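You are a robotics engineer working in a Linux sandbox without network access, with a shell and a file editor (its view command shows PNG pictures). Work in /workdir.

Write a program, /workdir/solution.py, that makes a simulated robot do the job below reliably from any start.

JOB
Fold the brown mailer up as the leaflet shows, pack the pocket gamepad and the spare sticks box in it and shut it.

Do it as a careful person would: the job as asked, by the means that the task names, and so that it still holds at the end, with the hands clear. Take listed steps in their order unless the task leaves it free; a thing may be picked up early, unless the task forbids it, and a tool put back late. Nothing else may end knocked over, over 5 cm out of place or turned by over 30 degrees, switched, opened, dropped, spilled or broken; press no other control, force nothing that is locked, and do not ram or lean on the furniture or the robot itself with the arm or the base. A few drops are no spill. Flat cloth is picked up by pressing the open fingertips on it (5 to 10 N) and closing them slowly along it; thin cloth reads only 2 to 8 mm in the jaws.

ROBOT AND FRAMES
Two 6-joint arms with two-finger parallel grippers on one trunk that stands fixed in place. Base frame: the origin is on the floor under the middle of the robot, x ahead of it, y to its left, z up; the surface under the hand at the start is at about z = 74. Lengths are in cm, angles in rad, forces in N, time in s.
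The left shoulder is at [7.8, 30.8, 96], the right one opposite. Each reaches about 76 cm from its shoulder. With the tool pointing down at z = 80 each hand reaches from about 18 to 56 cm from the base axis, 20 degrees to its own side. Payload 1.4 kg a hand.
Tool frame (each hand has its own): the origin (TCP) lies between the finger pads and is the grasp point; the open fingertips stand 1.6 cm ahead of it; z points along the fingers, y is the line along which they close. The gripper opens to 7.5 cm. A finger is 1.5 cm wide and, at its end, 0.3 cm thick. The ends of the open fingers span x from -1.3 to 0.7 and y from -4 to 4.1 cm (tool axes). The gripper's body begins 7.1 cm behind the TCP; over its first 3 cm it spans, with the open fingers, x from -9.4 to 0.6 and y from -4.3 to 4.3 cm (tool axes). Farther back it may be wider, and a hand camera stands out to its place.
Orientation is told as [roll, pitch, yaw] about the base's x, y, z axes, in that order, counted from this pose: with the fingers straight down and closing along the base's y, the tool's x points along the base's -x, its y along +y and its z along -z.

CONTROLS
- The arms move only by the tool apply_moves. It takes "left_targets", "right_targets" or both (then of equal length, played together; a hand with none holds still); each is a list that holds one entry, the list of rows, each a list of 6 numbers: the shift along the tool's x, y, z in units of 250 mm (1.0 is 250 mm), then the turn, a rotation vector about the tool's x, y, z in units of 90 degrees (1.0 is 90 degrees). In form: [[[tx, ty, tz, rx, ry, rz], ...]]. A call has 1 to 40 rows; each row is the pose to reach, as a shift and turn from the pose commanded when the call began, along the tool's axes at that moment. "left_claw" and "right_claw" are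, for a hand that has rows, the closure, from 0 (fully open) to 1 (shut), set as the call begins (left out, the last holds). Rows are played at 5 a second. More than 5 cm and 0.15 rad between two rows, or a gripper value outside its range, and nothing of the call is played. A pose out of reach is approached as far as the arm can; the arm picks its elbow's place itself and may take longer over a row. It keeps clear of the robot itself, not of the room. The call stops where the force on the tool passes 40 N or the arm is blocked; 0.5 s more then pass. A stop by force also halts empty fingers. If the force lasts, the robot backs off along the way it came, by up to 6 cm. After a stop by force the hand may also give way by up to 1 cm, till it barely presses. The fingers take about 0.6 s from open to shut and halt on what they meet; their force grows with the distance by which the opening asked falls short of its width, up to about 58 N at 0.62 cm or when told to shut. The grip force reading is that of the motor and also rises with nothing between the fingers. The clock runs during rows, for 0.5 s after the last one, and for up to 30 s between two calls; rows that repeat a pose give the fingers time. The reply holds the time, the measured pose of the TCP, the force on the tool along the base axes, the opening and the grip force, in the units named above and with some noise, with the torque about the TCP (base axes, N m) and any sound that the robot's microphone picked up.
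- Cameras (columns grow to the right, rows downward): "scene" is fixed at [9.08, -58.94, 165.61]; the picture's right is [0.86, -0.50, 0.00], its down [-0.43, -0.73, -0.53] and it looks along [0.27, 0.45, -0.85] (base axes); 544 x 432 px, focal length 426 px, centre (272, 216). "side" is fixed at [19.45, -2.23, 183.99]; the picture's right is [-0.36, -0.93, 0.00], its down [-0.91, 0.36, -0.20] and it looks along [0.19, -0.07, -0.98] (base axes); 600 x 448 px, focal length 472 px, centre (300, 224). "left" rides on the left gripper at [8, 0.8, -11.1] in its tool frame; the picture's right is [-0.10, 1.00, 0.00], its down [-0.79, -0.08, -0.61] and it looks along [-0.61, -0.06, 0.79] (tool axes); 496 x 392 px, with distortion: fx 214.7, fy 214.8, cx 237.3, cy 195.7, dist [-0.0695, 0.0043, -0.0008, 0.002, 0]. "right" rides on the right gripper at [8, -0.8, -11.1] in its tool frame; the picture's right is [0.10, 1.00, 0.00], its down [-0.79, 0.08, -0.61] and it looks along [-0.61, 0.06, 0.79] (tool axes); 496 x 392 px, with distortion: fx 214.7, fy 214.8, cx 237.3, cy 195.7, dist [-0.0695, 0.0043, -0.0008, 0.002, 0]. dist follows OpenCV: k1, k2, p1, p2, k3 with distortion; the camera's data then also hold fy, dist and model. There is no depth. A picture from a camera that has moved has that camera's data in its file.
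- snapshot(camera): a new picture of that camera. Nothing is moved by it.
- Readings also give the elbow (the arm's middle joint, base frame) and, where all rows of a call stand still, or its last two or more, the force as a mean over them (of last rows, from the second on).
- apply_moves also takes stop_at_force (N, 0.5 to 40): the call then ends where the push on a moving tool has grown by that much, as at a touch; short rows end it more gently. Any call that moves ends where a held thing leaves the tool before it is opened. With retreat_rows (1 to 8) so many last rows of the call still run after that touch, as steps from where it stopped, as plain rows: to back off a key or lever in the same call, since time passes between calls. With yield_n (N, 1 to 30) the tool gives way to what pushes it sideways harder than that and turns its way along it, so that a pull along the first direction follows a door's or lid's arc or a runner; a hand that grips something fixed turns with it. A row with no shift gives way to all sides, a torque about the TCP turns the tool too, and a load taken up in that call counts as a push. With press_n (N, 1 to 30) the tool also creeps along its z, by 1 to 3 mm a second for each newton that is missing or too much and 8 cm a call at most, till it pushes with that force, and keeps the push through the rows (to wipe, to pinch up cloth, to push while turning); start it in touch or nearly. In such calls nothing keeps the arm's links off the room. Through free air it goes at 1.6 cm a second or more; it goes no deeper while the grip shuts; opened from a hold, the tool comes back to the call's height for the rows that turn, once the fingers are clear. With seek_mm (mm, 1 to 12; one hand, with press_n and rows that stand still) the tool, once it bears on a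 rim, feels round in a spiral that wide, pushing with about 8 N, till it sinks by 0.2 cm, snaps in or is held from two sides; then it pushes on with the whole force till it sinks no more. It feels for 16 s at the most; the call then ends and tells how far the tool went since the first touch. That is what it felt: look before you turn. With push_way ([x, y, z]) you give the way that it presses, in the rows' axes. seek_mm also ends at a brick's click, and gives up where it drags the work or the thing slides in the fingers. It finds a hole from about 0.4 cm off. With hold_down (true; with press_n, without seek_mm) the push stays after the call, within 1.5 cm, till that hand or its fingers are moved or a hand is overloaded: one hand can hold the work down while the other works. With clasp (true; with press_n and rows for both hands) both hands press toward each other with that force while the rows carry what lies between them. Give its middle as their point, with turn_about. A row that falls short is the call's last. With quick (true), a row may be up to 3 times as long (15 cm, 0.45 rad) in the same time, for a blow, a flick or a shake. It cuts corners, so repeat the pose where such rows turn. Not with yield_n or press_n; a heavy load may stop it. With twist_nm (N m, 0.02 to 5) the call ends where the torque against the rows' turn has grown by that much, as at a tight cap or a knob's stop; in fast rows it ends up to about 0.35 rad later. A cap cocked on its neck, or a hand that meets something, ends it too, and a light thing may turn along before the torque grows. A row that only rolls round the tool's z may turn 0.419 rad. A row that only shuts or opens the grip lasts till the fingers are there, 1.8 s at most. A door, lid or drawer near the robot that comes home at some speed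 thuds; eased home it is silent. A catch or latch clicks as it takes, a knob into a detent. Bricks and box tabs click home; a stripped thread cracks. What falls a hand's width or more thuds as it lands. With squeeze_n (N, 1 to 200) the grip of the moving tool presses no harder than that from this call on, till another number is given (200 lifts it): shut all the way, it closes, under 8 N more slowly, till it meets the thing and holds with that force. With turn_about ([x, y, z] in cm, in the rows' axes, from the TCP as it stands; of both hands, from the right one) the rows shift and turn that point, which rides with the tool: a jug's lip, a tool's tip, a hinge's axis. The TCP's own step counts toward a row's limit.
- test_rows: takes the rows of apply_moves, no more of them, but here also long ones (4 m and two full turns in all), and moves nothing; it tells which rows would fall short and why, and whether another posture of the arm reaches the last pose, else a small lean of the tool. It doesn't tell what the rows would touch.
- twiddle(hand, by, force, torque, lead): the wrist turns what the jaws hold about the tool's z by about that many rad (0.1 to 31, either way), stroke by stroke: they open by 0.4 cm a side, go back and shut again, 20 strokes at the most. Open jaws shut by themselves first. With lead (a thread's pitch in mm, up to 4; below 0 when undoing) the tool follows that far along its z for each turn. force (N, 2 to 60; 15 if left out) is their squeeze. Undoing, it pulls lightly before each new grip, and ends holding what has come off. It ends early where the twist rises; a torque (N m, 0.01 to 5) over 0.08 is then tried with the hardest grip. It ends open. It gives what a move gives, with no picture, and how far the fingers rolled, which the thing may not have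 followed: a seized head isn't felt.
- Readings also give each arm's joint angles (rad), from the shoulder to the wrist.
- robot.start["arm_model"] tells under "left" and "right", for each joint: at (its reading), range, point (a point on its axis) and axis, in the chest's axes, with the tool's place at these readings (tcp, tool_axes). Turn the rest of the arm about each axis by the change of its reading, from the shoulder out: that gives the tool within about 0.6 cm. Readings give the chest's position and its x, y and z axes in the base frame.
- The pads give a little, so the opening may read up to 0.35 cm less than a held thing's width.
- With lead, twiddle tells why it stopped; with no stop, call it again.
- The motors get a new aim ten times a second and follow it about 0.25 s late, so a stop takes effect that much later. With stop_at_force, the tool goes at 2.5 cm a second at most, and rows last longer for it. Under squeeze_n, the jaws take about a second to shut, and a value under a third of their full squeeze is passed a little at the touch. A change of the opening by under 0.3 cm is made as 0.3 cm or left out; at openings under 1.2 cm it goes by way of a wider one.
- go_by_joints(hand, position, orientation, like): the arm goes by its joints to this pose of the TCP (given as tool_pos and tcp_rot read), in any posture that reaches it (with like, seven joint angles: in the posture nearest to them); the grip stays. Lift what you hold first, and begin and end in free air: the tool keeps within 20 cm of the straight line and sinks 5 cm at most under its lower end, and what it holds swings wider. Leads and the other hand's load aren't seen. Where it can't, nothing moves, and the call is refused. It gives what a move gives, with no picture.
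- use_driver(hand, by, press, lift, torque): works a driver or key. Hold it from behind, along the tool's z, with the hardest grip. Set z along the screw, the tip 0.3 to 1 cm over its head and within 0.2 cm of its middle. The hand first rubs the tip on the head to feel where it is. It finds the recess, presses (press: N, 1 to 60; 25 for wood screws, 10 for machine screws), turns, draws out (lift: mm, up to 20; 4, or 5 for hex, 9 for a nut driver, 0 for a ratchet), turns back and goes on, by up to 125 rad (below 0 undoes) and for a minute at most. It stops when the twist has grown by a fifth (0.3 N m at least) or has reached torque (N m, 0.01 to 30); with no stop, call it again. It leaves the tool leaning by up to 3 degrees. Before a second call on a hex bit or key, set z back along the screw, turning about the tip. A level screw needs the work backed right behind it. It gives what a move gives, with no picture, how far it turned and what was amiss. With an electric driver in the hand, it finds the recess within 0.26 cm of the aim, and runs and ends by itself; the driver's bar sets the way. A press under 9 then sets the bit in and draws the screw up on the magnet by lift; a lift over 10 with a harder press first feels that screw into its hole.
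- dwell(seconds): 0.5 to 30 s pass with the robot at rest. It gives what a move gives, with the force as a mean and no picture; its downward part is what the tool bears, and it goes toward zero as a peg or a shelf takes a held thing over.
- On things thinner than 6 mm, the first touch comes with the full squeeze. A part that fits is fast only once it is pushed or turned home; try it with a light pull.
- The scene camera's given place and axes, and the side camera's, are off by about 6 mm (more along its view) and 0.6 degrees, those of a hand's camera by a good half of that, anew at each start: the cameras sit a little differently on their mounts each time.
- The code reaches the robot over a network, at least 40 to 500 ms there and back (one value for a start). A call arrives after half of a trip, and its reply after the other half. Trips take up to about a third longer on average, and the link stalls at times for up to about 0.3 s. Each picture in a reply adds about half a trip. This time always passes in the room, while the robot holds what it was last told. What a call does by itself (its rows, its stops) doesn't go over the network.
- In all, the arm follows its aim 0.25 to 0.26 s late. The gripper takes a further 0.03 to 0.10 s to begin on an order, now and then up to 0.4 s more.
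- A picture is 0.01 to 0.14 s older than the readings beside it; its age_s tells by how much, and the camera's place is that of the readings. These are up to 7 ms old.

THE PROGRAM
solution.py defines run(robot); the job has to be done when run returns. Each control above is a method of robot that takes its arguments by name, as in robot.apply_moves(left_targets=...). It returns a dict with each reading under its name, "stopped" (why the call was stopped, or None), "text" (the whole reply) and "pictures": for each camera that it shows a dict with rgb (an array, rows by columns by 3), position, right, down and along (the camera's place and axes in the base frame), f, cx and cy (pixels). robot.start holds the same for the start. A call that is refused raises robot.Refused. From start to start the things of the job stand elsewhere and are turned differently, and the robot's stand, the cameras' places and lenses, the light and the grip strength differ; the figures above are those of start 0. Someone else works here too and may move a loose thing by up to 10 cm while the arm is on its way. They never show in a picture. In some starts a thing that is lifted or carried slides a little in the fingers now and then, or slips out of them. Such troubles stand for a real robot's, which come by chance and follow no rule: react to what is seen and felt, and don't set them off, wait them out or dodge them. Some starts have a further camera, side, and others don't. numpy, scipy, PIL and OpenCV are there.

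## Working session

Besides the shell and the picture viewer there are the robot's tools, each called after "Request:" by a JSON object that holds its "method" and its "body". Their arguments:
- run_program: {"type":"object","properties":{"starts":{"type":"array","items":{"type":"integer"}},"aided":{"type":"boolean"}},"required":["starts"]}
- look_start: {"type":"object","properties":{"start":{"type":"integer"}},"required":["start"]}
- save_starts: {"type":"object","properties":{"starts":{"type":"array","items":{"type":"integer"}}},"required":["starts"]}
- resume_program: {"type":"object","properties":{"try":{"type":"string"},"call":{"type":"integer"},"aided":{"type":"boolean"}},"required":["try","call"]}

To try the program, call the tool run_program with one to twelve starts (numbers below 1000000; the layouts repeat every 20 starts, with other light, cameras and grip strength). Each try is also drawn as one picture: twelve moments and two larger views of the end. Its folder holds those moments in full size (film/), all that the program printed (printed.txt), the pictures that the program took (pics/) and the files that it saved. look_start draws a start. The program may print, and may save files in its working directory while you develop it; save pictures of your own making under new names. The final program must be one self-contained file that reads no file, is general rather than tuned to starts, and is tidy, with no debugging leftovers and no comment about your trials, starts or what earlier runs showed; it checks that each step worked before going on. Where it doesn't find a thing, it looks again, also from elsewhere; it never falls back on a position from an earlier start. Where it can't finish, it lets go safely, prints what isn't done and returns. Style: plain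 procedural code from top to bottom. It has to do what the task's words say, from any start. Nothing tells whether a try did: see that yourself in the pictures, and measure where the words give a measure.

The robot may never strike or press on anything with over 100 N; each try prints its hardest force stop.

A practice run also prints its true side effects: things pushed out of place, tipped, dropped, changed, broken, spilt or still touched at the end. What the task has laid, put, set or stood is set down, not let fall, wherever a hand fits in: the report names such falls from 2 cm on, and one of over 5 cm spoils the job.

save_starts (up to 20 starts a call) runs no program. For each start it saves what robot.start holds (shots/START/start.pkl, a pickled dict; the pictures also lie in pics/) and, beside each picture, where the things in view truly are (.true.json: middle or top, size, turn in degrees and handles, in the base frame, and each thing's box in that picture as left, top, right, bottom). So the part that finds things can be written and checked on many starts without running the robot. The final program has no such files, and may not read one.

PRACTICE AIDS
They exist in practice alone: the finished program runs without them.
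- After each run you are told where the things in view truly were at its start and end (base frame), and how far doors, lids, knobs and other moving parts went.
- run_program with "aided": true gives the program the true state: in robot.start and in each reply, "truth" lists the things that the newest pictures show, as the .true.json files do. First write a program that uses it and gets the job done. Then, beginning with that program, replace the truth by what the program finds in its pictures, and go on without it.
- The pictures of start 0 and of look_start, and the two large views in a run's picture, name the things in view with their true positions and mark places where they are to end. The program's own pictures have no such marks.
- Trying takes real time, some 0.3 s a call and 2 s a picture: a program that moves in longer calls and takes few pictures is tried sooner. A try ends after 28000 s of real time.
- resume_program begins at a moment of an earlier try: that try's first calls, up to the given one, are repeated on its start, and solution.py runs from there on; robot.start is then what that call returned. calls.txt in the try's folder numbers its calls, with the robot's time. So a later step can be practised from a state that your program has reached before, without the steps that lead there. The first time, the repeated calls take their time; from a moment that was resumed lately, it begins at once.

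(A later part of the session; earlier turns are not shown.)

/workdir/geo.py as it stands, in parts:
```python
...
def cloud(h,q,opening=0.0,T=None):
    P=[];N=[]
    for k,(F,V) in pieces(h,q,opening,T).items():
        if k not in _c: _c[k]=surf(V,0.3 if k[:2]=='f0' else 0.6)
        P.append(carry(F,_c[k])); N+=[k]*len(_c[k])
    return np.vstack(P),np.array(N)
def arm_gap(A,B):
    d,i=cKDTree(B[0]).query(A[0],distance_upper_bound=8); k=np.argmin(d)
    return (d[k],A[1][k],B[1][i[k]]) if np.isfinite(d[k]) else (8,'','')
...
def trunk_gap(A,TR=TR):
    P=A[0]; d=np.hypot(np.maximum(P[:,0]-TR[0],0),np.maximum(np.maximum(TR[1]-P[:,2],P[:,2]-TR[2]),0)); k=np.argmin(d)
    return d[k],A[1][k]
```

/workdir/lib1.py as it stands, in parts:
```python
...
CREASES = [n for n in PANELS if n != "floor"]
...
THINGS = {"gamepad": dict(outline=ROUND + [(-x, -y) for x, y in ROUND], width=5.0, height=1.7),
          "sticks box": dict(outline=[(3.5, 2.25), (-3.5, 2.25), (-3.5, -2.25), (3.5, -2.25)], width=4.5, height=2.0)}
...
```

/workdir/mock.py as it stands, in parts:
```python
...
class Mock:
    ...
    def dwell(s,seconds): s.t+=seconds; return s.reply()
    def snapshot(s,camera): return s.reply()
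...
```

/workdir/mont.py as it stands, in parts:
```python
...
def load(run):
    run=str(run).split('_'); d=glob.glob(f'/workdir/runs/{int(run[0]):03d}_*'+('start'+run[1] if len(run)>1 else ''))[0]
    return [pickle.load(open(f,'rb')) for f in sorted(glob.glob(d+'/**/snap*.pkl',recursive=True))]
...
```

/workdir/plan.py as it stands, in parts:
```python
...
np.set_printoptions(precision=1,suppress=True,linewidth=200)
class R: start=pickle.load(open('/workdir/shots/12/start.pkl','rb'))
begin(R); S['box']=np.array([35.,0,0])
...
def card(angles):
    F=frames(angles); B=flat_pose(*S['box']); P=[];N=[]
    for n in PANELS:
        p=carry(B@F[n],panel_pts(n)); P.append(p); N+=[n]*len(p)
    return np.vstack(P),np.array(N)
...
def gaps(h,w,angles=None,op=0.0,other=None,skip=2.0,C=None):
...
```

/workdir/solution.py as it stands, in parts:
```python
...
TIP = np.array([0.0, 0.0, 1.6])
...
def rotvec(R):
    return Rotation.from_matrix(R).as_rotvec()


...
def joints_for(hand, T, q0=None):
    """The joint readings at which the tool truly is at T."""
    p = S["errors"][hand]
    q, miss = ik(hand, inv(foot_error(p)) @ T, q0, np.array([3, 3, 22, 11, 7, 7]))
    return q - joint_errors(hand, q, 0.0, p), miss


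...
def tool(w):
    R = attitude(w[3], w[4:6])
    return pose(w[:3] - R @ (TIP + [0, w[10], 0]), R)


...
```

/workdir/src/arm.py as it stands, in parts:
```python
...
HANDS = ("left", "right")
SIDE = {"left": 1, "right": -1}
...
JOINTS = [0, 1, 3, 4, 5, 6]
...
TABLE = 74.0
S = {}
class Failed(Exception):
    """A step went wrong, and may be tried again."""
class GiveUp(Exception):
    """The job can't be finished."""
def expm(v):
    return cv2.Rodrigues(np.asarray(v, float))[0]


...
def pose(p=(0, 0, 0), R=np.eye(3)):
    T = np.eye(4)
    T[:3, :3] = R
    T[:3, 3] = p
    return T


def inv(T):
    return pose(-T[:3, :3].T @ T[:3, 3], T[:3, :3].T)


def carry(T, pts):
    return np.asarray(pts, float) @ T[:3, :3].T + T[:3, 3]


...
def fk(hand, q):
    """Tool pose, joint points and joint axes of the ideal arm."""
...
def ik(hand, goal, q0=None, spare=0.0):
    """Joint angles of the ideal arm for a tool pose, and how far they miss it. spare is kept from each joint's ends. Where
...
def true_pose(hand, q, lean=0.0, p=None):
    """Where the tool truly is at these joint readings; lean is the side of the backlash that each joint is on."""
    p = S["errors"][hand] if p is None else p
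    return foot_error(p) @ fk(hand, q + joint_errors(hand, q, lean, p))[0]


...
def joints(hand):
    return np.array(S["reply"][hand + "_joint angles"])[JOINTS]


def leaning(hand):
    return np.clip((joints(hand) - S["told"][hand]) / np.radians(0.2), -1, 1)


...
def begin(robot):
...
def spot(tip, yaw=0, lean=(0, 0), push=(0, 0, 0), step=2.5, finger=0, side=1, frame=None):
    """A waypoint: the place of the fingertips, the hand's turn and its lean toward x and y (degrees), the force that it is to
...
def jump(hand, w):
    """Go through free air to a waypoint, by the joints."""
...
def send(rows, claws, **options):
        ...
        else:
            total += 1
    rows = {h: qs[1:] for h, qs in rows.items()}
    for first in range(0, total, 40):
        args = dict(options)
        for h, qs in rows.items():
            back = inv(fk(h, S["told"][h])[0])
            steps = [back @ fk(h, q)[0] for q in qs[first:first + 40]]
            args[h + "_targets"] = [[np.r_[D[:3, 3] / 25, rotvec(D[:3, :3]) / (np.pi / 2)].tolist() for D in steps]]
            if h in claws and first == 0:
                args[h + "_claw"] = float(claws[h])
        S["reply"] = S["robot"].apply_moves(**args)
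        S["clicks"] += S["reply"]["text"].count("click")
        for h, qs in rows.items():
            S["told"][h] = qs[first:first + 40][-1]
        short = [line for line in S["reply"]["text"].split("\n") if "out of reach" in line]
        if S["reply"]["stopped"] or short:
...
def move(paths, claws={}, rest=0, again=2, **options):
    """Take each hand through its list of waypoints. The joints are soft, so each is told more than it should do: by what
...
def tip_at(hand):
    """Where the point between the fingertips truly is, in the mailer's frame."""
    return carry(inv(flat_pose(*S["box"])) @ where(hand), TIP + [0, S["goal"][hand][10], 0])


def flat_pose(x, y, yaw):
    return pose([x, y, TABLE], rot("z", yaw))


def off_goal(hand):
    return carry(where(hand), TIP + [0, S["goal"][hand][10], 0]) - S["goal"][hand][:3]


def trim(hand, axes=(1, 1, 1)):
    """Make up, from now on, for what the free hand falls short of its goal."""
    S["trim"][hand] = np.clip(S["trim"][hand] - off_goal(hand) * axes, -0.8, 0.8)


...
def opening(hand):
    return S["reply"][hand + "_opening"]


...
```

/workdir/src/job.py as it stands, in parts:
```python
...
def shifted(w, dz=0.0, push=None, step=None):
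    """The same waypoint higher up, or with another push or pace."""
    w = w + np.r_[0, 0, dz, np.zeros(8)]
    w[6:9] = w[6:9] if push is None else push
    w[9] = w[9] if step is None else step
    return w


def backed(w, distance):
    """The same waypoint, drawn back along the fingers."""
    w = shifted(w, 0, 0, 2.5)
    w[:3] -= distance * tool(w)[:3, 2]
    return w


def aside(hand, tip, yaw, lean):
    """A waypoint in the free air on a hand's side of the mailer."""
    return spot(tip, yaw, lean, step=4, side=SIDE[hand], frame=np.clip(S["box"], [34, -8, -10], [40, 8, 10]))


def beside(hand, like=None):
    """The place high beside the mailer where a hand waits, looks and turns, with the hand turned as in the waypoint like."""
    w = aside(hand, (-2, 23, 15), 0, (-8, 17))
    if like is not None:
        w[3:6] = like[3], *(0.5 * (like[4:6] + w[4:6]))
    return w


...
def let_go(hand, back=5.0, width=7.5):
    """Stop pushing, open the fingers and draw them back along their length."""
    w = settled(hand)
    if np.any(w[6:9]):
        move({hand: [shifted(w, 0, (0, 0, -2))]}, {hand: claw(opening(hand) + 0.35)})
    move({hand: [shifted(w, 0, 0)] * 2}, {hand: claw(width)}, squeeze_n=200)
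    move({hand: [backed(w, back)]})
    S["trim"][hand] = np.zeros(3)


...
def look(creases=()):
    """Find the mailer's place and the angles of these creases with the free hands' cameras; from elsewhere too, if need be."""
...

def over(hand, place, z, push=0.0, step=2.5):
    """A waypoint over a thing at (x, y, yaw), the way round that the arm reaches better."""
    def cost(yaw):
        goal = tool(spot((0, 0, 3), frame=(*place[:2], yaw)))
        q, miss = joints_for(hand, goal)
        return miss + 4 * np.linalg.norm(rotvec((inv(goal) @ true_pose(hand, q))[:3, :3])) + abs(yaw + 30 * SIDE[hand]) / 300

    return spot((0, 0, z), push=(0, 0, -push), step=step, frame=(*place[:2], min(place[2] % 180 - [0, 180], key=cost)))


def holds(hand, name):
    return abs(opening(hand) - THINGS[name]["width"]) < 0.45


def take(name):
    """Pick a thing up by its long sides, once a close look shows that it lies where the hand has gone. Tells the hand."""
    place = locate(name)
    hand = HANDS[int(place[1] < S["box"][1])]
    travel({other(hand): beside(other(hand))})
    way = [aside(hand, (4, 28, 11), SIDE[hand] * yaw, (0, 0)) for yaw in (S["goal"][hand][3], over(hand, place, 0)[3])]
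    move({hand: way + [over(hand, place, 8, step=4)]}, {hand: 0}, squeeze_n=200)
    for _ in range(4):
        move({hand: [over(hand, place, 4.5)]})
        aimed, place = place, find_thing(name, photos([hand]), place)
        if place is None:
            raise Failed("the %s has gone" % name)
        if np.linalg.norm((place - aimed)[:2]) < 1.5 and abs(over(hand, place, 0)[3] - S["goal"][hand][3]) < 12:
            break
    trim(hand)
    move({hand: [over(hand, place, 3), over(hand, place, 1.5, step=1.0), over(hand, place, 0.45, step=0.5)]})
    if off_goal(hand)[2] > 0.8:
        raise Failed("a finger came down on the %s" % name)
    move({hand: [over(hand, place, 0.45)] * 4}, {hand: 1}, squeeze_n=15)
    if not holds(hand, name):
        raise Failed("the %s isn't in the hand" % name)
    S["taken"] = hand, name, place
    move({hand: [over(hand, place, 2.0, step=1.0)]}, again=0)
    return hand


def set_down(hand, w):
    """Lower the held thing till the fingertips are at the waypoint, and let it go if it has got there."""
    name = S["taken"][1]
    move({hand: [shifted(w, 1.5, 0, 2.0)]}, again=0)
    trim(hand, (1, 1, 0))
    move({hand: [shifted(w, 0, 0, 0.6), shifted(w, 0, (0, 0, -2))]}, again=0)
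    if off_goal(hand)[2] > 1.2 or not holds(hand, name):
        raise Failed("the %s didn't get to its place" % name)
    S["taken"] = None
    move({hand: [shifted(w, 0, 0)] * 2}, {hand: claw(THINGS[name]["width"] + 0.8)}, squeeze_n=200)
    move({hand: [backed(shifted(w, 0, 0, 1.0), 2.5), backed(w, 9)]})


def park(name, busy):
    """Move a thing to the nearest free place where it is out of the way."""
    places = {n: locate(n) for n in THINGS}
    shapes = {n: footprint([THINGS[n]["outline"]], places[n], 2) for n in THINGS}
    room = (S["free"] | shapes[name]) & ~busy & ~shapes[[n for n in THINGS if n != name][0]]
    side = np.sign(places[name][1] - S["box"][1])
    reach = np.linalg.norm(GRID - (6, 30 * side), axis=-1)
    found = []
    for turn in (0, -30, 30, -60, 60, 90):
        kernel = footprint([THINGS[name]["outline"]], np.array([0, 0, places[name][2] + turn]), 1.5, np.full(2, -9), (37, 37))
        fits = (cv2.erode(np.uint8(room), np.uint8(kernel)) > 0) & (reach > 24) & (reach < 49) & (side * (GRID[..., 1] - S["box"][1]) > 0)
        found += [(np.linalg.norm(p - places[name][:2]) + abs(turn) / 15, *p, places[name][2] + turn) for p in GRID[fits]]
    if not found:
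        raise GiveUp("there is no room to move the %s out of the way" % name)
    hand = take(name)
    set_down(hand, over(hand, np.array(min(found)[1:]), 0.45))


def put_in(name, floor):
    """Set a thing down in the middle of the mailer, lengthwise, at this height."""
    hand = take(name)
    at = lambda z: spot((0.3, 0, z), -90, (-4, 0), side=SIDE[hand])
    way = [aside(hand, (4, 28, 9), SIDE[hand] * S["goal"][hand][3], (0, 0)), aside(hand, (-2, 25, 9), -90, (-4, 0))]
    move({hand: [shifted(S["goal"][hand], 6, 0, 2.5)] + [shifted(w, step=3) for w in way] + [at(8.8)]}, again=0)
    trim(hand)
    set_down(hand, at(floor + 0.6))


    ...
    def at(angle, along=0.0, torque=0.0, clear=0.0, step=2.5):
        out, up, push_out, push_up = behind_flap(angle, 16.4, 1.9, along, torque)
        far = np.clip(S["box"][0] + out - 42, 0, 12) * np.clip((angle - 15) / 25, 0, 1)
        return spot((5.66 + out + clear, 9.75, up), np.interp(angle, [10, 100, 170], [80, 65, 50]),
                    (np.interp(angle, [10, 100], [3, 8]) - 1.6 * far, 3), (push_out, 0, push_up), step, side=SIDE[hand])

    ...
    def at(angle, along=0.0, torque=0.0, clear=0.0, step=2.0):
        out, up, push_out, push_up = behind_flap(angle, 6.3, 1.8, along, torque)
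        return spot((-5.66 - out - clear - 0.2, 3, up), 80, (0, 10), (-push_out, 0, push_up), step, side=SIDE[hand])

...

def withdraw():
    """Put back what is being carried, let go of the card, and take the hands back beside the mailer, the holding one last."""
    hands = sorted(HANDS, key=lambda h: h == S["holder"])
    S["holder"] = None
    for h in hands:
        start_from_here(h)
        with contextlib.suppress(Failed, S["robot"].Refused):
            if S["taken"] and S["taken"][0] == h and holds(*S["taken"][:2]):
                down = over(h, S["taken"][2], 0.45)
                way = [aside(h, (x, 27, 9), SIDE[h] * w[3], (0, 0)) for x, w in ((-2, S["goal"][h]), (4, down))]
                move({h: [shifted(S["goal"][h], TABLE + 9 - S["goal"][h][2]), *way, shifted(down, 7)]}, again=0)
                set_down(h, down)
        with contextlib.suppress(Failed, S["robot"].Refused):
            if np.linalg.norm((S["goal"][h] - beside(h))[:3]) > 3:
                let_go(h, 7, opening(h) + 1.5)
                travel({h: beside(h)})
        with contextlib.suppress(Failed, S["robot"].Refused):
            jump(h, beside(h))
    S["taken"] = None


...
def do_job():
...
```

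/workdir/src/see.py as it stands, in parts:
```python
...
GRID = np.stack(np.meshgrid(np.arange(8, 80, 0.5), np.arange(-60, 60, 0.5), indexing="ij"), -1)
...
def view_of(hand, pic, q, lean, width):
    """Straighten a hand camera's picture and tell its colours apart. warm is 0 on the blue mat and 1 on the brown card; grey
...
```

```bash
cd /workdir; grep -h "gripped\|wing held\|tuck held" runs/05*/printed.txt | sed -E 's/.*\|//' | head; cat st.py; cat > src/dbg.py <<'E'


import pickle, base64, zlib, sys
np.set_printoptions(precision=2, suppress=True, linewidth=200)
SHORT = {"front wall": "front", "back wall": "back", "lid": "lid", "tuck flap": "tuck"}
for _n, _k in (("left", "L"), ("right", "R")):
    SHORT.update({_n + " " + a: b + _k for a, b in {"front ear": "front", "back ear": "back", "outer wall": "outer", "wall top": "top", "inner wall": "inner", "lid wing": "wing"}.items()})
D = dict(box=None, angles={}, things={}, snaps=0, stage=0, said={}, file=None, what="", lastbox=None, fixes=0)


def fm(v, n=1):
    return "(" + ",".join("%.*f" % (n, x) for x in v) + ")"


def log(*a):
    if D["file"] is None:
        D["file"] = open("log.txt", "w", buffering=1)
    print(*a, file=D["file"])


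def truth_of(r):
    ang, box = {}, None
    for t in r.get("truth") or []:
        if t["name"] == "brown mailer":
            box = np.r_[t["centre"], (t["yaw"] + 270) % 360 - 180, t["tilt"]]
        elif t["name"][13:] in SHORT and "now" in t:
            ang[SHORT[t["name"][13:]]] = t["now"]
    return box, ang


def note_truth(r):
    box, ang = truth_of(r)
    D["fresh"] = ang
    D["angles"] = {**D["angles"], **ang}
    if box is not None:
        D["box"] = box
    for t in r.get("truth") or []:
        name = {"pocket gamepad": "gamepad", "spare sticks box": "sticks box"}.get(t["name"])
        if name:
            D["things"] = {**D["things"], name: np.array([*t["centre"], t["yaw"], t["tilt"]])}


def state():
    return {k: v for k, v in S.items() if k not in ("robot", "reply", "views")}


def callers(n=2):
    f, who = sys._getframe(2), []
    while f is not None and len(who) < n:
        if f.f_code.co_name not in ("send", "move", "wrapped", "<listcomp>", "<lambda>", "_send", "repeat", "fold"):
            who.append("%s:%d" % (f.f_code.co_name, f.f_lineno))
        f = f.f_back
    return "<".join(who)


def tell(tag, hands):
    r = S["reply"]
    note_truth(r)
    ch = {k: v for k, v in D["angles"].items() if abs(v - D["said"].get(k, 0)) > 1.4}
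    D["said"].update(ch)
    moved = ""
    if D["box"] is not None:
        b = D["box"]
        if D["lastbox"] is None or np.any(abs(b - D["lastbox"]) > [0.25, 0.25, 9, 1.0, 1.5]):
            moved = "BOX%s err%s" % (fm(b[[0, 1, 3, 4]]), fm(S["box"] - b[[0, 1, 3]]))
            D["lastbox"] = b
    for k, v in D["things"].items():
        if np.linalg.norm((v - D["said"].get(k, 0))[:3]) > 0.5:
            moved += " %s%s" % (k[:3].upper(), fm(v))
            D["said"][k] = v
    log("%d %.0f %s" % (S["robot"]._n - 1, r["time_s"], tag), moved, " ".join("%s=%.0f" % kv for kv in sorted(ch.items())), "|",
        *["%s%s off%s F%s%s" % (h[0], fm(tip_at(h)), fm(off_goal(h)), fm(r[h + "_contact_force"], 0), " w%.2f" % r[h + "_opening"]) for h in hands],
        *[l for l in r["text"].split("\n") if "sound" in l or "click" in l or "heard" in l or "out of reach" in l], r["stopped"] or "")


_send, _view_of, _find_mailer, _find_thing, _repeat, _calibrate, _choose, _run, _fit_arms = send, view_of, find_mailer, find_thing, repeat, calibrate, choose_places, run, fit_arms


def send(rows, claws, **options):
    why = _send(rows, claws, **options)
    tell(callers(), list(rows))
    return why


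def photos(hands):
    S["reply"] = S["robot"].dwell(seconds=0.5)
    out = []
    for h in hands:
        r = S["robot"].snapshot(camera=h)
        note_truth(r)
        pickle.dump(dict(what=D["what"], who=callers(3), cam=h, pic=r["pictures"][h], q=joints(h), lean=leaning(h), box=D["box"], angles=D["angles"], fresh=D["fresh"], things=D["things"],
                         t=S["reply"]["time_s"], opening={h: opening(h) for h in HANDS}, S=state()), open("snap%03d.pkl" % D["snaps"], "wb"))
        out.append(dict(view_of(h, r["pictures"][h], joints(h), leaning(h), opening(h)), n=D["snaps"]))
        D["snaps"] += 1
    return out


def find_mailer(views, names):
    share = _find_mailer(views, names)
    txt = "  LOOK %s share %.2f box %s" % ([v["n"] for v in views], share, fm(S["box"]))
    if D["box"] is None:
        log(txt, " ".join("%s=%.0f" % (n, S["angles"][n]) for n in names))
        return share
    e = S["box"] - D["box"][[0, 1, 3]]
    txt += " err " + fm(e, 2) + " " + " ".join("%s=%.0f/%.0f" % (n, S["angles"][n], D["angles"].get(n, -99)) for n in names)
    if SHADOW:
        if np.any(abs(e) > [0.4, 0.4, 2.0]):
            S["box"] = D["box"][[0, 1, 3]]
            txt += " FIXBOX"
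        for n, a in D["angles"].items():
            if abs(S["angles"][n] - a) > (3 if n in ("back", "front") else 8):
                S["angles"][n] = a
                txt += " FIX" + n
        share = 1.0
    log(txt)
    return share


def find_thing(name, views, near=None, floor=0.0):
    place = _find_thing(name, views, near, floor)
    t = D["things"].get(name)
    txt = "  THING %s %s near=%s floor=%.1f -> %s" % (name, [v["n"] for v in views][-3:], near is not None, floor, None if place is None else fm(place))
    if t is not None:
        txt += " true " + fm(t)
        there = abs(t[2] - 74 - floor - 0.9) < 1.0 and (near is None or np.linalg.norm(t[:2] - near[:2]) < (8 if floor else 14))
        if SHADOW and near is not None:
            if there and (place is None or np.linalg.norm(place[:2] - t[:2]) > 0.7):
                place, txt = t[[0, 1, 3]], txt + " FIXTHING"
            elif not there and place is not None:
                place, txt = None, txt + " FIXGHOST"
    log(txt)
    return place


def fit_arms(views, box):
    res = _fit_arms(views, box)
    log("  CAL", len(views), "residual %.2f" % res.max(), fm(S["box"], 2), None if D["box"] is None else fm(S["box"] - D["box"][[0, 1, 3]], 2))
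    return res


def calibrate():
    if SAVED is None:
        _calibrate()


def choose_places():
    if "places" not in S:
        S["places"] = _choose()
        log("  PLACES", fm(S["places"][0]), fm(S["places"][1]))
    return S["places"]


def repeat(what, done, step, *args, rests={}):
    D["stage"] += 1
    D["what"] = what
    if D["stage"] < S.get("stage", 0):
        return
    if D["stage"] > STOP:
        raise GiveUp("stop")
    if "views" not in S:
        look()
    S["stage"] = D["stage"]
    pickle.dump(dict(state(), _n=S["robot"]._n - 1, opening={h: opening(h) for h in HANDS}), open("state_%d.pkl" % D["stage"], "wb"))
    log("STAGE", D["stage"], what, "call", S["robot"]._n - 1)
    count = []
    _repeat(what, done, lambda *a: (count.append(1), log("  TRY", len(count)), step(*a)), *args, rests=rests)
    if len(count) > 1:
        print("stage", D["stage"], what, "took", len(count))


def run(robot):
    if SAVED is not None:
        globals()["begin"] = restore
    note_truth(robot.start)
    _run(robot)
    log("END", S["reply"]["time_s"])


def restore(robot):
    S.update(pickle.loads(zlib.decompress(base64.b64decode(SAVED))))
    S.update(robot=robot, reply=robot.dwell(seconds=0.5))
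E
cat > src/saved.py <<'E'


SAVED = None
E
cat > mk.sh <<'E'
#!/bin/bash
# mk.sh final | mk.sh SHADOW STOP [extra files]
cd /workdir
if [ "$1" = final ]; then cat src/arm.py src/model.py src/see.py src/job.py > solution.py
else
sh=$1; st=$2; shift; shift
(cat src/arm.py src/model.py src/see.py src/job.py src/dbg.py src/saved.py; echo "SHADOW, STOP = $sh, $st"; for f in "$@"; do cat $f; done) > solution.py
fi
python3 -m py_compile solution.py; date
E
cat > st.py <<'E'
import sys,pickle,zlib,base64,glob
if len(sys.argv)<2:
    open('/workdir/src/saved.py','w').write('\n\nSAVED = None\n'); sys.exit()
d=glob.glob('/workdir/runs/%03d_start%s'%(int(sys.argv[1]),sys.argv[2]))[0]
s=pickle.load(open(d+'/state_%s.pkl'%sys.argv[3],'rb'))
open('/workdir/src/saved.py','w').write('\n\nSAVED = "%s"\n'%base64.b64encode(zlib.compress(pickle.dumps(s))).decode())
print(d.split('/')[-1],'call',s['_n'])
E
./mk.sh 1 99
```

```text
 l(5.5,7.8,11.5) off(0.0,0.0,-0.0) F(5,0,0) w0.23 g59
 r(5.5,-7.7,11.4) off(-0.1,0.1,-0.1) F(4,-1,0) w0.23 g59
 l(5.5,7.8,11.5) off(-0.0,-0.0,-0.0) F(2,0,0) w0.23 g59
 r(5.4,-7.9,11.5) off(-0.1,-0.1,-0.0) F(3,-0,0) w0.23 g59
 l(5.6,7.9,11.2) off(0.0,0.1,-0.3) F(2,0,0) w0.23 g59
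 l(5.8,8.0,11.7) off(0.3,0.3,0.2) F(2,-0,-0) w0.20 g59
 l(5.7,8.0,11.4) off(0.2,0.2,-0.1) F(3,-0,0) w0.23 g59
 l(6.7,11.8,12.9) off(-0.2,0.2,-0.1) F(1,2,2) w0.20 g59
 r(7.0,-11.2,13.5) off(0.1,0.4,0.5) F(-1,-2,2) w0.20 g55
 r(7.5,-1.8,20.0) off(-0.1,-0.3,0.5) F(-2,-1,3) w0.23 g59
import sys,glob,pickle,zlib,base64
run=sys.argv[1].split('_')
d=glob.glob(f'/workdir/runs/{int(run[0]):03d}_*'+('start'+run[1] if len(run)>1 else ''))[0]
b=open(d+f'/state_{sys.argv[2]}.pkl','rb').read()
s=pickle.loads(b); print(d,'call',s['_n'],'t',s['_t'])
open('/workdir/src/saved.py','w').write('\n\nSAVED = "%s"\n'%base64.b64encode(zlib.compress(b)).decode())
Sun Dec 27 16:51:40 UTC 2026
```

```bash
cd /workdir; cat > mock.py <<'E'
import sys; sys.path.insert(0,'/workdir'); import plan
import os,pickle,numpy as np,io,contextlib,inspect,json,types
P=types.ModuleType('P'); src=''.join(open('/workdir/src/%s.py'%f).read() for f in ('arm','model','see','job')); open('/tmp/mocksol.py','w').write(src)
exec(compile(src,'/tmp/mocksol.py','exec'),P.__dict__); globals().update({k:v for k,v in P.__dict__.items() if k[0]!='_'})
N=int(sys.argv[1]); 
T={}
for c in ('side','scene'):
    for t in json.load(open(f'/workdir/shots/{N}/pics/000_{c}.true.json'))['things']: T[t['name']]=t
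BOX=np.array([*T['brown mailer']['centre'][:2],T['brown mailer']['yaw']+90])
ITEMS={k:np.array([*T[n]['centre'][:2],T[n]['yaw']]) for k,n in (('gamepad','pocket gamepad'),('sticks box','spare sticks box'))}
INBOX=set()
ideal={h:[] for h in HANDS}
_jf=P.joints_for
def jf(h,T,q0=None):
    q,m=_jf(h,T,q0)
    if sys._getframe(1).f_code.co_name in('move','jump'): ideal[h].append(q)
    return q,m
P.joints_for=jf
def calibrate():
    S['box']=BOX.copy(); cx=np.mean([ITEMS[k][0] for k in ITEMS]); cy=np.mean([ITEMS[k][1] for k in ITEMS])*0.5+BOX[1]*0.5+2
    S['free']=(abs(GRID[...,0]-cx+5)<22)&(abs(GRID[...,1]-cy)<40); S['table']=S['free']; S['views']=[]
    for h in HANDS: jump(h,beside(h))
P.calibrate=calibrate
P.photos=lambda hands:[]
P.find_mailer=lambda v,n:1.0
P.find_thing=lambda name,v,near=None,floor=0:(ITEMS[name].copy() if (name in INBOX)==(floor>0) else None)
_sd=P.set_down
def set_down(hand,w):
    name=S['taken'][1]; _sd(hand,w); print('set',name,ITEMS[name],'->',w[[0,1,3]].round(1)); ITEMS[name]=w[[0,1,3]]
    if w[2]>74.6: INBOX.add(name)
P.set_down=set_down
_take=P.take
def take(name):
    P.MOCK_W=THINGS[name]['width']; h=_take(name); P.MOCK_W=7.0; return h
P.take=take
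P.withdraw=lambda:(_ for _ in ()).throw(RuntimeError('withdraw'))
class Mock:
    class Refused(Exception): pass
    def __init__(s):
        s.r0=pickle.load(open('/workdir/shots/12/start.pkl','rb')); s._n=1; s.t=0
        s.q={h:np.array(s.r0[h+'_joint angles'])[JOINTS] for h in HANDS}; s.open={h:7.5 for h in HANDS}; s.trace=[]; s.real=[]
        s.now=dict(s.q); s.start=dict(s.r0); s.was={h:False for h in HANDS}
    def extra(s):
        f=sys._getframe(2); who=[]
        while f and len(who)<3:
            if f.f_code.co_filename.endswith('mocksol.py') and f.f_code.co_name not in ('send','move','<listcomp>','repeat','fold','do_job','run'): who.append('%s:%d'%(f.f_code.co_name,f.f_lineno))
            f=f.f_back
        return dict(box=np.array(S['box']),angles=dict(S['angles']),who='<'.join(who),items={k:v.copy() for k,v in ITEMS.items() if k not in INBOX and not (S['taken'] and S['taken'][1]==k)},pushing={h:np.linalg.norm(S['goal'][h][6:9])>0 or s.was[h] for h in HANDS})
    def reply(s):
        s.was={h:np.linalg.norm(S['goal'][h][6:9])>0 for h in HANDS}
        r=dict(s.r0); r.update(time_s=s.t,text='',stopped=None); s._n+=1; s.t+=0.3
        for h in HANDS: r[h+'_joint angles']=np.insert(s.now[h],2,0); r[h+'_opening']=s.open[h]
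        return r
    def flush(s,ex):
        n=max(len(v) for v in ideal.values())
        for i in range(n):
            for h in HANDS:
                if i<len(ideal[h]): s.now[h]=ideal[h][i]
            s.real.append((s._n,dict(s.now),dict(s.open),ex))
        for h in HANDS: ideal[h].clear()
    def apply_moves(s,**a):
        rows={}; ex=s.extra()
        for h in HANDS:
            if h+'_claw' in a: s.open[h]=max(0.2,7.5*(1-a[h+"_claw"])) if a.get("squeeze_n",200)>100 or a[h+"_claw"]<1 else getattr(P,"MOCK_W",7.0) if 'latch' not in ex['who'] else 0.9
            if h+'_targets' in a:
                T0=fk(h,s.q[h])[0]; rows[h]=[]; q=s.q[h]
                for r in a[h+'_targets'][0]:
                    q,m=ik(h,T0@pose(np.array(r[:3])*25,expm(np.array(r[3:])*np.pi/2)),q); rows[h].append(q)
        for i in range(len(next(iter(rows.values())))):
            for h in rows: s.q[h]=rows[h][i]
            s.t+=0.2; s.trace.append((s._n,dict(s.q),dict(s.open),ex))
        s.t+=0.5; s.flush(ex)
        return s.reply()
    def go_by_joints(s,hand,position,orientation,like):
        ex=s.extra(); s.q[hand]=np.array(like)[JOINTS]; s.t+=1.5; s.trace.append((s._n,dict(s.q),dict(s.open),ex)); s.flush(ex); return s.reply()
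    def dwell(s,seconds): s.t+=seconds; return s.reply()
P.where=lambda h:true_pose(h,joints(h))
m=Mock(); P.begin(m)
try: P.do_job()
except Exception as e: print('EXC',repr(e),repr(e.__context__),m.real[-1][3]['who'])
print('layout',N,'mock: time %.0f calls %d'%(m.t,m._n))
import geo,lib0
lib0.S.update(S); cards={}; bad={}
def note(key,d,*w):
    if d<bad.get(key,(9,))[0]: bad[key]=(round(float(d),1),*map(str,w))
ONLY=sys.argv[2].split(',') if len(sys.argv)>2 else ['']
for (n,q,op,ex) in m.trace[::2]:
    if not any(o in ex['who'] for o in ONLY): continue
    n=ex['who']; C={h:geo.cloud(h,q[h],op[h]) for h in HANDS}
    for h in HANDS:
        d,k=geo.trunk_gap(C[h])
        if d<1.4: note((n,h+' trunk'),d,k)
    d,a,b=geo.arm_gap(C['left'],C['right'])
    if d<1.5: note((n,'cmd arms'),d,a,b)
for n,q,op,ex in m.real:
    if not any(o in ex['who'] for o in ONLY): continue
    n=ex['who']; T={h:true_pose(h,q[h]) for h in HANDS}; C={h:geo.cloud(h,q[h],op[h],T[h]) for h in HANDS}
    key=(tuple(ex['box']),tuple(sorted(ex['angles'].items())))
    if key not in cards: lib0.S['box']=ex['box']; cards[key]=plan.card(ex['angles'])
    for h in HANDS:
        A=C[h]; z=carry(inv(T[h]),A[0])[:,2]; k=z<-1.2
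        if n.split(':')[0] in ('travel','take','put_in','set_down','look','locate','hold'):
            if ex['pushing'][h] or S['holder']==h: k=z<-4
            d,a,b=geo.arm_gap((A[0][k],A[1][k]),cards[key])
            if d<0.7: note((n,h+' card'),d,a,b)
        for name,pl in ex['items'].items():
            if 'take' in n or 'set_down' in n: continue
            p=carry(inv(flat_pose(*pl)),A[0]); L=6 if name=='gamepad' else 3.5
            d=np.linalg.norm(np.maximum(abs(p)-[L,2.5,2],0),axis=1)
            if d.min()<1: note((n,h+' '+name),d.min(),A[1][d.argmin()])
        k=z<-3; i=np.argmin(A[0][k,2])
        if A[0][k,2][i]<75.0: note((n,h+' table'),A[0][k,2][i]-74,A[1][k][i])
for k,v in sorted(bad.items()): print('  NEAR',*k,*v)
E
time python3 mock.py 12
```

```text
set gamepad [  43.8   21.8 -158. ] -> [52.5 22.5 22. ]
set sticks box [  45.4  -32.  -119. ] -> [ 48.  -33.5  61. ]
set gamepad [52.5 22.5 22. ] -> [ 36.8  -0.5 -90. ]
set sticks box [ 48.  -33.5  61. ] -> [36.8 -0.5 90. ]
layout 12 mock: time 622 calls 274
  NEAR hold:1015<fold_ears:1046 left card 0.1 f1+1 wingL
  NEAR hold:1016<fold_ears:1046 left card 0.4 f1+1 wingL
  NEAR hold:1016<fold_ears:1046 right card 0.1 f1-1 wingR
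  NEAR hold:1016<fold_side:1113 left card 0.1 f1+1 wingL
  NEAR hold:1019<fold_ears:1046 left card 0.4 f1+1 wingL
  NEAR hold:1019<fold_ears:1046 right card 0.1 f1-1 wingR
  NEAR hold:1019<fold_side:1113 left card 0.1 f1+1 wingL
  NEAR latch_side:1106<fold_side:1120 left trunk 0.8 caml
  NEAR latch_side:1106<fold_side:1120 right trunk 0.8 camr
  NEAR set_down:820<put_in:855 left card 0.0 j6 tuck
  NEAR set_down:820<put_in:855 right card 0.0 j6 tuck
  NEAR set_down:822<put_in:855 left card 0.0 j6 tuck
  NEAR set_down:822<put_in:855 right card 0.0 j6 tuck
  NEAR set_down:826<put_in:855 left card 0.1 j6 lid
  NEAR set_down:826<put_in:855 right card 0.1 j6 tuck
  NEAR set_down:827<put_in:855 left card 0.1 j6 tuck
  NEAR set_down:827<put_in:855 right card 0.4 j6 tuck
  NEAR travel:692<fold_ear:1038<fold_ears:1049 left card 0.1 f1+1 wingL
  NEAR travel:692<fold_ear:1038<fold_ears:1049 right card 0.1 f1-1 wingR
  NEAR travel:692<look:756 left card 0.1 f1+1 wingL
  NEAR travel:692<look:756 right card 0.1 f1-1 wingR
  NEAR travel:692<look:756<hold:1025 left card 0.1 f1+1 wingL
  NEAR travel:692<look:756<hold:1025 right card 0.1 f1-1 wingR
  NEAR travel:692<raise_side:1075<fold_side:1119 left card 0.1 f1+1 wingL
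  NEAR travel:692<raise_side:1075<fold_side:1119 right card 0.1 f1-1 wingR
  NEAR travel:692<release:1001<shut_lid:1193 right card 0.1 f2-1 tuck
  NEAR travel:692<right_front:1055<fold_side:1118 right card 0.1 f1-1 wingR
real	0m29.860s
user	0m29.583s
sys	0m0.110s
```

```bash
cd /workdir; cat > t/p1.py <<'E'
import sys; sys.path.insert(0,'/workdir')
import plan,geo; from plan import *
ang={n:90 for n in CREASES if n not in('lid','tuck','wingL','wingR')}
for y0 in (-5,5):
  S['box']=np.array([36.5,y0,0]); C=card(ang)
  for yaw in (-90,):
    for lean in (-8,-11,-14,-17):
        out=[]
        for x in (0,0.6,1.2,1.8):
            best=(9,'')
            for z in (1.3,3,5,7,9):
                w=spot((x+(z-1.3)*np.tan(np.radians(lean)),0,z),yaw,(lean,0))
                o,_,_=gaps('left',w,None,5.8,None,2.0,C)
                best=min(best,(round(o['card'][0],1),o['card'][1],z))
            out.append(best)
        print(y0,lean,*out)
E
python3 t/p1.py
```

```text
-5 -8 (np.float64(-0.1), 'f1-1/front', 1.3) (np.float64(0.3), 'f1-1/front', 1.3) (np.float64(-0.1), 'f2+1/wingR', 1.3) (np.float64(-0.1), 'f1+1/lid', 1.3)
-5 -11 (np.float64(-0.1), 'f1-1/front', 1.3) (np.float64(-0.0), 'f1-1/front', 1.3) (np.float64(0.3), 'f2+1/wingR', 1.3) (np.float64(-0.1), 'f2+1/lid', 1.3)
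-5 -14 (np.float64(-0.1), 'f1-1/front', 3) (np.float64(-0.1), 'f1-1/front', 1.3) (np.float64(0.0), 'f2-1/front', 1.3) (np.float64(0.1), 'f2-1/topR', 1.3)
-5 -17 (np.float64(-0.1), 'f1-1/front', 1.3) (np.float64(-0.1), 'f1-1/front', 1.3) (np.float64(-0.0), 'f1-1/front', 1.3) (np.float64(0.0), 'f2-1/innerR', 1.3)
5 -8 (np.float64(-0.1), 'f1-1/front', 1.3) (np.float64(-0.0), 'j6/tuck', 1.3) (np.float64(-0.1), 'f2+1/wingR', 1.3) (np.float64(-0.1), 'f1+1/lid', 3)
5 -11 (np.float64(-0.1), 'f1-1/front', 1.3) (np.float64(-0.0), 'f1-1/front', 1.3) (np.float64(0.2), 'j6/tuck', 1.3) (np.float64(-0.1), 'f2+1/lid', 1.3)
5 -14 (np.float64(-0.1), 'f1-1/front', 3) (np.float64(-0.1), 'f1-1/front', 1.3) (np.float64(0.0), 'f2-1/front', 1.3) (np.float64(0.1), 'f2-1/topR', 1.3)
5 -17 (np.float64(-0.1), 'f1-1/front', 1.3) (np.float64(-0.1), 'f1-1/front', 1.3) (np.float64(-0.0), 'f1-1/front', 1.3) (np.float64(0.0), 'f2-1/innerR', 1.3)
```

```bash
cd /workdir; python3 - <<'E'
s=open('src/job.py').read()
s=s.replace('''    at = lambda z: spot((0.3, 0, z), -90, (-4, 0), side=SIDE[hand])
    way = [aside(hand, (4, 28, 9), SIDE[hand] * S["goal"][hand][3], (0, 0)), aside(hand, (-2, 25, 9), -90, (-4, 0))]
    move({hand: [shifted(S["goal"][hand], 6, 0, 2.5)] + [shifted(w, step=3) for w in way] + [at(8.8)]}, again=0)
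    trim(hand)
    set_down(hand, at(floor + 0.6))
''','''    down = spot((1.2, 0.7, floor + 1.0), -90, (-13, 0), side=SIDE[hand])
    way = [aside(hand, (4, 28, 9), SIDE[hand] * S["goal"][hand][3], (0, 0)), aside(hand, (-2, 25, 9), -90, (-10, 0))]
    move({hand: [shifted(S["goal"][hand], 6, 0, 2.5)] + [shifted(w, step=3) for w in way] + [backed(down, 8 - floor)]}, again=0)
    trim(hand)
    set_down(hand, down)
''')
s=s.replace('''    """Set a thing down in the middle of the mailer, lengthwise, at this height."""''','''    """Set a thing down lengthwise in the middle of the mailer, at this height. The hand leans away from the upright lid."""''')
s=s.replace('''move({hand: [shifted(w, 1.5, 0, 2.0)]}, again=0)''','''move({hand: [backed(w, 1.5)]}, again=0)''')
s=s.replace('''THINGS[name]["width"] + 0.8''','''THINGS[name]["width"] + 0.6''')
s=s.replace('''    move({hand: [backed(shifted(w, 0, 0, 1.0), 2.5), backed(w, 9)]})''','''    move({hand: [shifted(backed(w, 2.5), step=1.0), backed(w, 9)]})''')
open('src/job.py','w').write(s)
m=open('mock.py').read()
m=m.replace("if ex['pushing'][h] or S['holder']==h: k=z<-4","if ex['pushing'][h] or ex['holder']==h or n.startswith('hold'): k=z<-6.5")
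m=m.replace("return dict(box=np.array(S['box']),","return dict(holder=S['holder'],box=np.array(S['box']),")
open('mock.py','w').write(m)
E
python3 mock.py 12; for n in $(seq 0 19); do echo $n; done | xargs -P2 -I{} sh -c 'python3 mock.py {} take,put_in,park,slide,crack > /tmp/mock_{}.txt'; for n in $(seq 0 19); do grep -v "^set.*-> \[3[5-9]" /tmp/mock_$n.txt | grep -v "set_down.*put_in"; done
```

```text
set gamepad [  43.8   21.8 -158. ] -> [52.5 22.5 22. ]
set sticks box [  45.4  -32.  -119. ] -> [ 48.  -33.5  61. ]
set gamepad [52.5 22.5 22. ] -> [ 37.7   0.2 -90. ]
set sticks box [ 48.  -33.5  61. ] -> [37.7 -1.2 90. ]
layout 12 mock: time 623 calls 274
  NEAR latch_side:1106<fold_side:1120 left trunk 0.8 caml
  NEAR latch_side:1106<fold_side:1120 right trunk 0.8 camr
  NEAR travel:692<release:1001<shut_lid:1193 right card 0.5 plate tuck
set gamepad [  46.7   14.8 -161. ] -> [52.5 18.5 19. ]
set gamepad [52.5 18.5 19. ] -> [ 37.7  -3.4 -90. ]
layout 0 mock: time 604 calls 263
set gamepad [  49.6   25.4 -104. ] -> [  50.5   27.  -104. ]
set gamepad [  50.5   27.  -104. ] -> [ 37.7   0.2 -90. ]
layout 1 mock: time 609 calls 263
set gamepad [41.6 34.6 82. ] -> [ 50.   34.5 -98. ]
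set sticks box [ 40.7 -21.1 -69. ] -> [ 50.5 -21.  111. ]
set gamepad [ 50.   34.5 -98. ] -> [ 37.7   5.7 -90. ]
layout 2 mock: time 633 calls 274
  NEAR crack:923 left trunk 1.0 f2-1
set gamepad [52.  27.9  0. ] -> [ 37.7   0.5 -90. ]
layout 3 mock: time 586 calls 252
set gamepad [ 54.1  38.7 122. ] -> [ 37.7   5.7 -90. ]
layout 4 mock: time 586 calls 252
set gamepad [ 52.9  24.1 139. ] -> [ 37.7  -0.1 -90. ]
layout 5 mock: time 585 calls 252
set gamepad [ 49.4  23.7 -87. ] -> [ 37.7   0.2 -90. ]
layout 6 mock: time 586 calls 252
set gamepad [ 39.   28.8 -94. ] -> [ 49.5  29.  -94. ]
set sticks box [  42.5  -26.8 -122. ] -> [ 48.  -29.5  58. ]
set gamepad [ 49.5  29.  -94. ] -> [ 37.7   3.6 -90. ]
layout 7 mock: time 630 calls 274
  NEAR crack:923 left trunk 1.1 f2-1
set gamepad [ 45.3  20.2 141. ] -> [ 52.  20. -39.]
set sticks box [ 45.1 -37.2 -70. ] -> [ 45. -39. -70.]
set gamepad [ 52.  20. -39.] -> [ 37.7  -3.1 -90. ]
layout 8 mock: time 631 calls 274
set gamepad [54.3 24.2 72. ] -> [ 37.7  -0.4 -90. ]
layout 9 mock: time 587 calls 252
set sticks box [ 47.5 -12.3 -97. ] -> [ 51.  -17.5  23. ]
set gamepad [ 45.3  39.8 -54. ] -> [ 37.7   5.7 -90. ]
layout 10 mock: time 606 calls 263
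set gamepad [46.8 22.1  4. ] -> [53. 22.  4.]
set gamepad [53. 22.  4.] -> [ 37.7  -2.  -90. ]
layout 11 mock: time 604 calls 263
set gamepad [  43.8   21.8 -158. ] -> [52.5 22.5 22. ]
set sticks box [  45.4  -32.  -119. ] -> [ 48.  -33.5  61. ]
set gamepad [52.5 22.5 22. ] -> [ 37.7   0.2 -90. ]
layout 12 mock: time 623 calls 274
set gamepad [ 54.   25.6 118. ] -> [ 54.   27.5 -62. ]
set gamepad [ 54.   27.5 -62. ] -> [ 37.7   3.9 -90. ]
layout 13 mock: time 606 calls 263
set gamepad [ 48.9  26.4 -73. ] -> [ 50.5  29.  -73. ]
set gamepad [ 50.5  29.  -73. ] -> [ 37.7   4.5 -90. ]
layout 14 mock: time 605 calls 263
set gamepad [ 43.1  25.2 -94. ] -> [ 49.5  28.5 -94. ]
set sticks box [  43.7  -27.6 -105. ] -> [ 49.5 -28.   75. ]
set gamepad [ 49.5  28.5 -94. ] -> [ 37.7   1.2 -90. ]
layout 15 mock: time 630 calls 274
pack the gamepad: the left hand can't reach [54. 38. 82.]; trying again
EXC RuntimeError('withdraw') None take:813<put_in:850
layout 16 mock: time 385 calls 166
set gamepad [ 48.2  31.8 142. ] -> [ 52.  32. -38.]
set sticks box [ 47.9 -12.1 -92. ] -> [ 49.5 -17.5  88. ]
set gamepad [ 52.  32. -38.] -> [ 37.7   5.7 -90. ]
layout 17 mock: time 627 calls 274
set gamepad [  43.6   31.4 -162. ] -> [43.5 38.  18. ]
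set sticks box [ 47.  -27.1 -96. ] -> [ 49. -28.  84.]
set gamepad [43.5 38.  18. ] -> [ 37.7   3.  -90. ]
layout 18 mock: time 627 calls 274
  NEAR press_on:700<slide:875<bring_to:1245 right trunk 1.1 camr
set gamepad [ 50.5  32.4 -11. ] -> [ 53.   32.5 -11. ]
set gamepad [ 53.   32.5 -11. ] -> [ 37.7   5.7 -90. ]
layout 19 mock: time 602 calls 263
```

```bash
cd /workdir; ./mk.sh final; cat > t/p2.py <<'E'
import sys; sys.path.insert(0,'/workdir')
import pickle
from solution import *
class R: start=pickle.load(open('/workdir/shots/12/start.pkl','rb'))
begin(R); h='left'
print(np.degrees(S['arm'][h]['range']).round())
for yaw in (0,-45,-90,80):
  for z in (0.5,4.5,8,11):
    out=[]
    for r in (42,45,48,51,54,57,60):
        for lean in range(0,60,2):
            G=tool(spot((6+r,30,z),yaw,(-lean,0),frame=(0,0,0))); q,m=joints_for(h,G); T=true_pose(h,q)
            if np.linalg.norm(carry(T,TIP)-carry(G,TIP))<0.1 and np.linalg.norm(rotvec((inv(G)@T)[:3,:3]))<0.02: break
        out.append(lean)
    print(yaw,z,out)
E
python3 t/p2.py
```

```text
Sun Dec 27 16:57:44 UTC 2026
[[-148.  173.]
 [ -88.  118.]
 [   2.  175.]
 [ -88.   88.]
 [   2.  178.]
 [-118.  118.]]
0 0.5 [0, 0, 0, 6, 12, 18, 26]
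0 4.5 [0, 0, 0, 6, 14, 20, 26]
0 8 [0, 0, 2, 8, 14, 22, 28]
0 11 [0, 0, 6, 10, 16, 22, 30]
-45 0.5 [0, 0, 0, 2, 10, 16, 22]
-45 4.5 [0, 0, 0, 4, 10, 18, 24]
-45 8 [0, 0, 0, 6, 12, 18, 26]
-45 11 [0, 0, 4, 8, 14, 20, 26]
-90 0.5 [0, 0, 0, 0, 2, 10, 16]
-90 4.5 [0, 0, 0, 0, 4, 10, 16]
-90 8 [0, 0, 0, 0, 6, 12, 18]
-90 11 [0, 0, 0, 4, 8, 14, 20]
80 0.5 [0, 0, 0, 0, 4, 10, 18]
80 4.5 [0, 0, 0, 0, 6, 12, 18]
80 8 [0, 0, 0, 2, 8, 14, 20]
80 11 [0, 0, 0, 4, 10, 16, 22]
```

```bash
cd /workdir; python3 - <<'E'
s=open('src/job.py').read()
a=s.index('def over(hand'); b=s.index('def holds(')
s=s[:a]+'''def grasp(hand, place):
    """The waypoint for taking a thing at (x, y, yaw): the way round that suits the arm, leaning no more than its reach needs."""
    inward = (6, 30 * SIDE[hand]) - place[:2]
    for lean in range(0, 31, 3):
        for yaw in sorted(place[2] % 180 - [0, 180], key=lambda yaw: abs(yaw + 30 * SIDE[hand])):
            w = np.r_[place[:2], TABLE + 0.45 + lean / 60, yaw, lean * inward / np.linalg.norm(inward), 0, 0, 0, 2.5, 0]
            goal = tool(shifted(w, 5))
            if np.abs(true_pose(hand, joints_for(hand, goal)[0]) - goal).max() < 0.1:
                return w
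    raise Failed("the %s hand can't reach %s" % (hand, place[:2].round()))


'''+s[b:]
a=s.index('    way = [aside(hand, (4, 28, 11)'); b=s.index('def set_down')
s=s[:a]+'''    down = grasp(hand, place)
    way = [aside(hand, (4, 28, 11), SIDE[hand] * w[3], (0, 0)) for w in (S["goal"][hand], down)]
    move({hand: way + [shifted(down, 7, step=4)]}, {hand: 0}, squeeze_n=200)
    for _ in range(4):
        move({hand: [shifted(down, 4)]})
        place = find_thing(name, photos([hand]), place)
        if place is None:
            raise Failed("the %s has gone" % name)
        aimed, down = down, grasp(hand, place)
        if np.linalg.norm((down - aimed)[:2]) < 1.5 and abs(down[3] - aimed[3]) < 12:
            break
    trim(hand)
    move({hand: [shifted(down, 2.5), shifted(down, 1, step=1.0), shifted(down, step=0.5)]})
    if off_goal(hand)[2] > 0.8:
        raise Failed("a finger came down on the %s" % name)
    move({hand: [down] * 4}, {hand: 1}, squeeze_n=15)
    if not holds(hand, name):
        raise Failed("the %s isn't in the hand" % name)
    S["taken"] = hand, name, down
    move({hand: [shifted(down, 1.5, step=1.0)]}, again=0)
    return hand


'''+s[b:]
s=s.replace("set_down(hand, over(hand, np.array(min(found)[1:]), 0.45))","set_down(hand, grasp(hand, np.array(min(found)[1:])))")
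s=s.replace('''                down = over(h, S["taken"][2], 0.45)
''','''                down = S["taken"][2]
''')
s=s.replace("(reach < 49)","(reach < 47)")
open('src/job.py','w').write(s)
E
./mk.sh final; for n in 16 13 4 12; do echo $n; done | xargs -P2 -I{} sh -c 'python3 mock.py {} take,put_in,park > /tmp/mock_{}.txt'; for n in 16 13 4 12; do cat /tmp/mock_$n.txt; done
```

```text
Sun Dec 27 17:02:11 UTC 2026
set gamepad [ 57.1  39.  -34. ] -> [ 37.7   5.7 -90. ]
set sticks box [ 58.4 -20.  -87. ] -> [37.7  4.3 90. ]
layout 16 mock: time 588 calls 252
  NEAR set_down:826<put_in:859 left card 0.5 j6 tuck
  NEAR set_down:830<put_in:859 left card 0.5 j6 tuck
set gamepad [ 54.   25.6 118. ] -> [ 52.5  29.  -62. ]
set gamepad [ 52.5  29.  -62. ] -> [ 37.7   3.9 -90. ]
set sticks box [ 54.8 -21.9 -82. ] -> [37.7  2.5 90. ]
layout 13 mock: time 606 calls 263
  NEAR set_down:826<put_in:859 left card 0.6 j6 tuck
  NEAR set_down:830<put_in:859 left card 0.6 j6 tuck
set gamepad [ 54.1  38.7 122. ] -> [ 37.7   5.7 -90. ]
set sticks box [ 49.7 -18.  -78. ] -> [37.7  4.3 90. ]
layout 4 mock: time 585 calls 252
  NEAR set_down:826<put_in:859 left card 0.5 j6 tuck
  NEAR set_down:830<put_in:859 left card 0.5 j6 tuck
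set gamepad [  43.8   21.8 -158. ] -> [52.5 23.5 22. ]
set sticks box [  45.4  -32.  -119. ] -> [ 48.  -33.5  61. ]
set gamepad [52.5 23.5 22. ] -> [ 37.7   0.2 -90. ]
set sticks box [ 48.  -33.5  61. ] -> [37.7 -1.2 90. ]
layout 12 mock: time 623 calls 274
```

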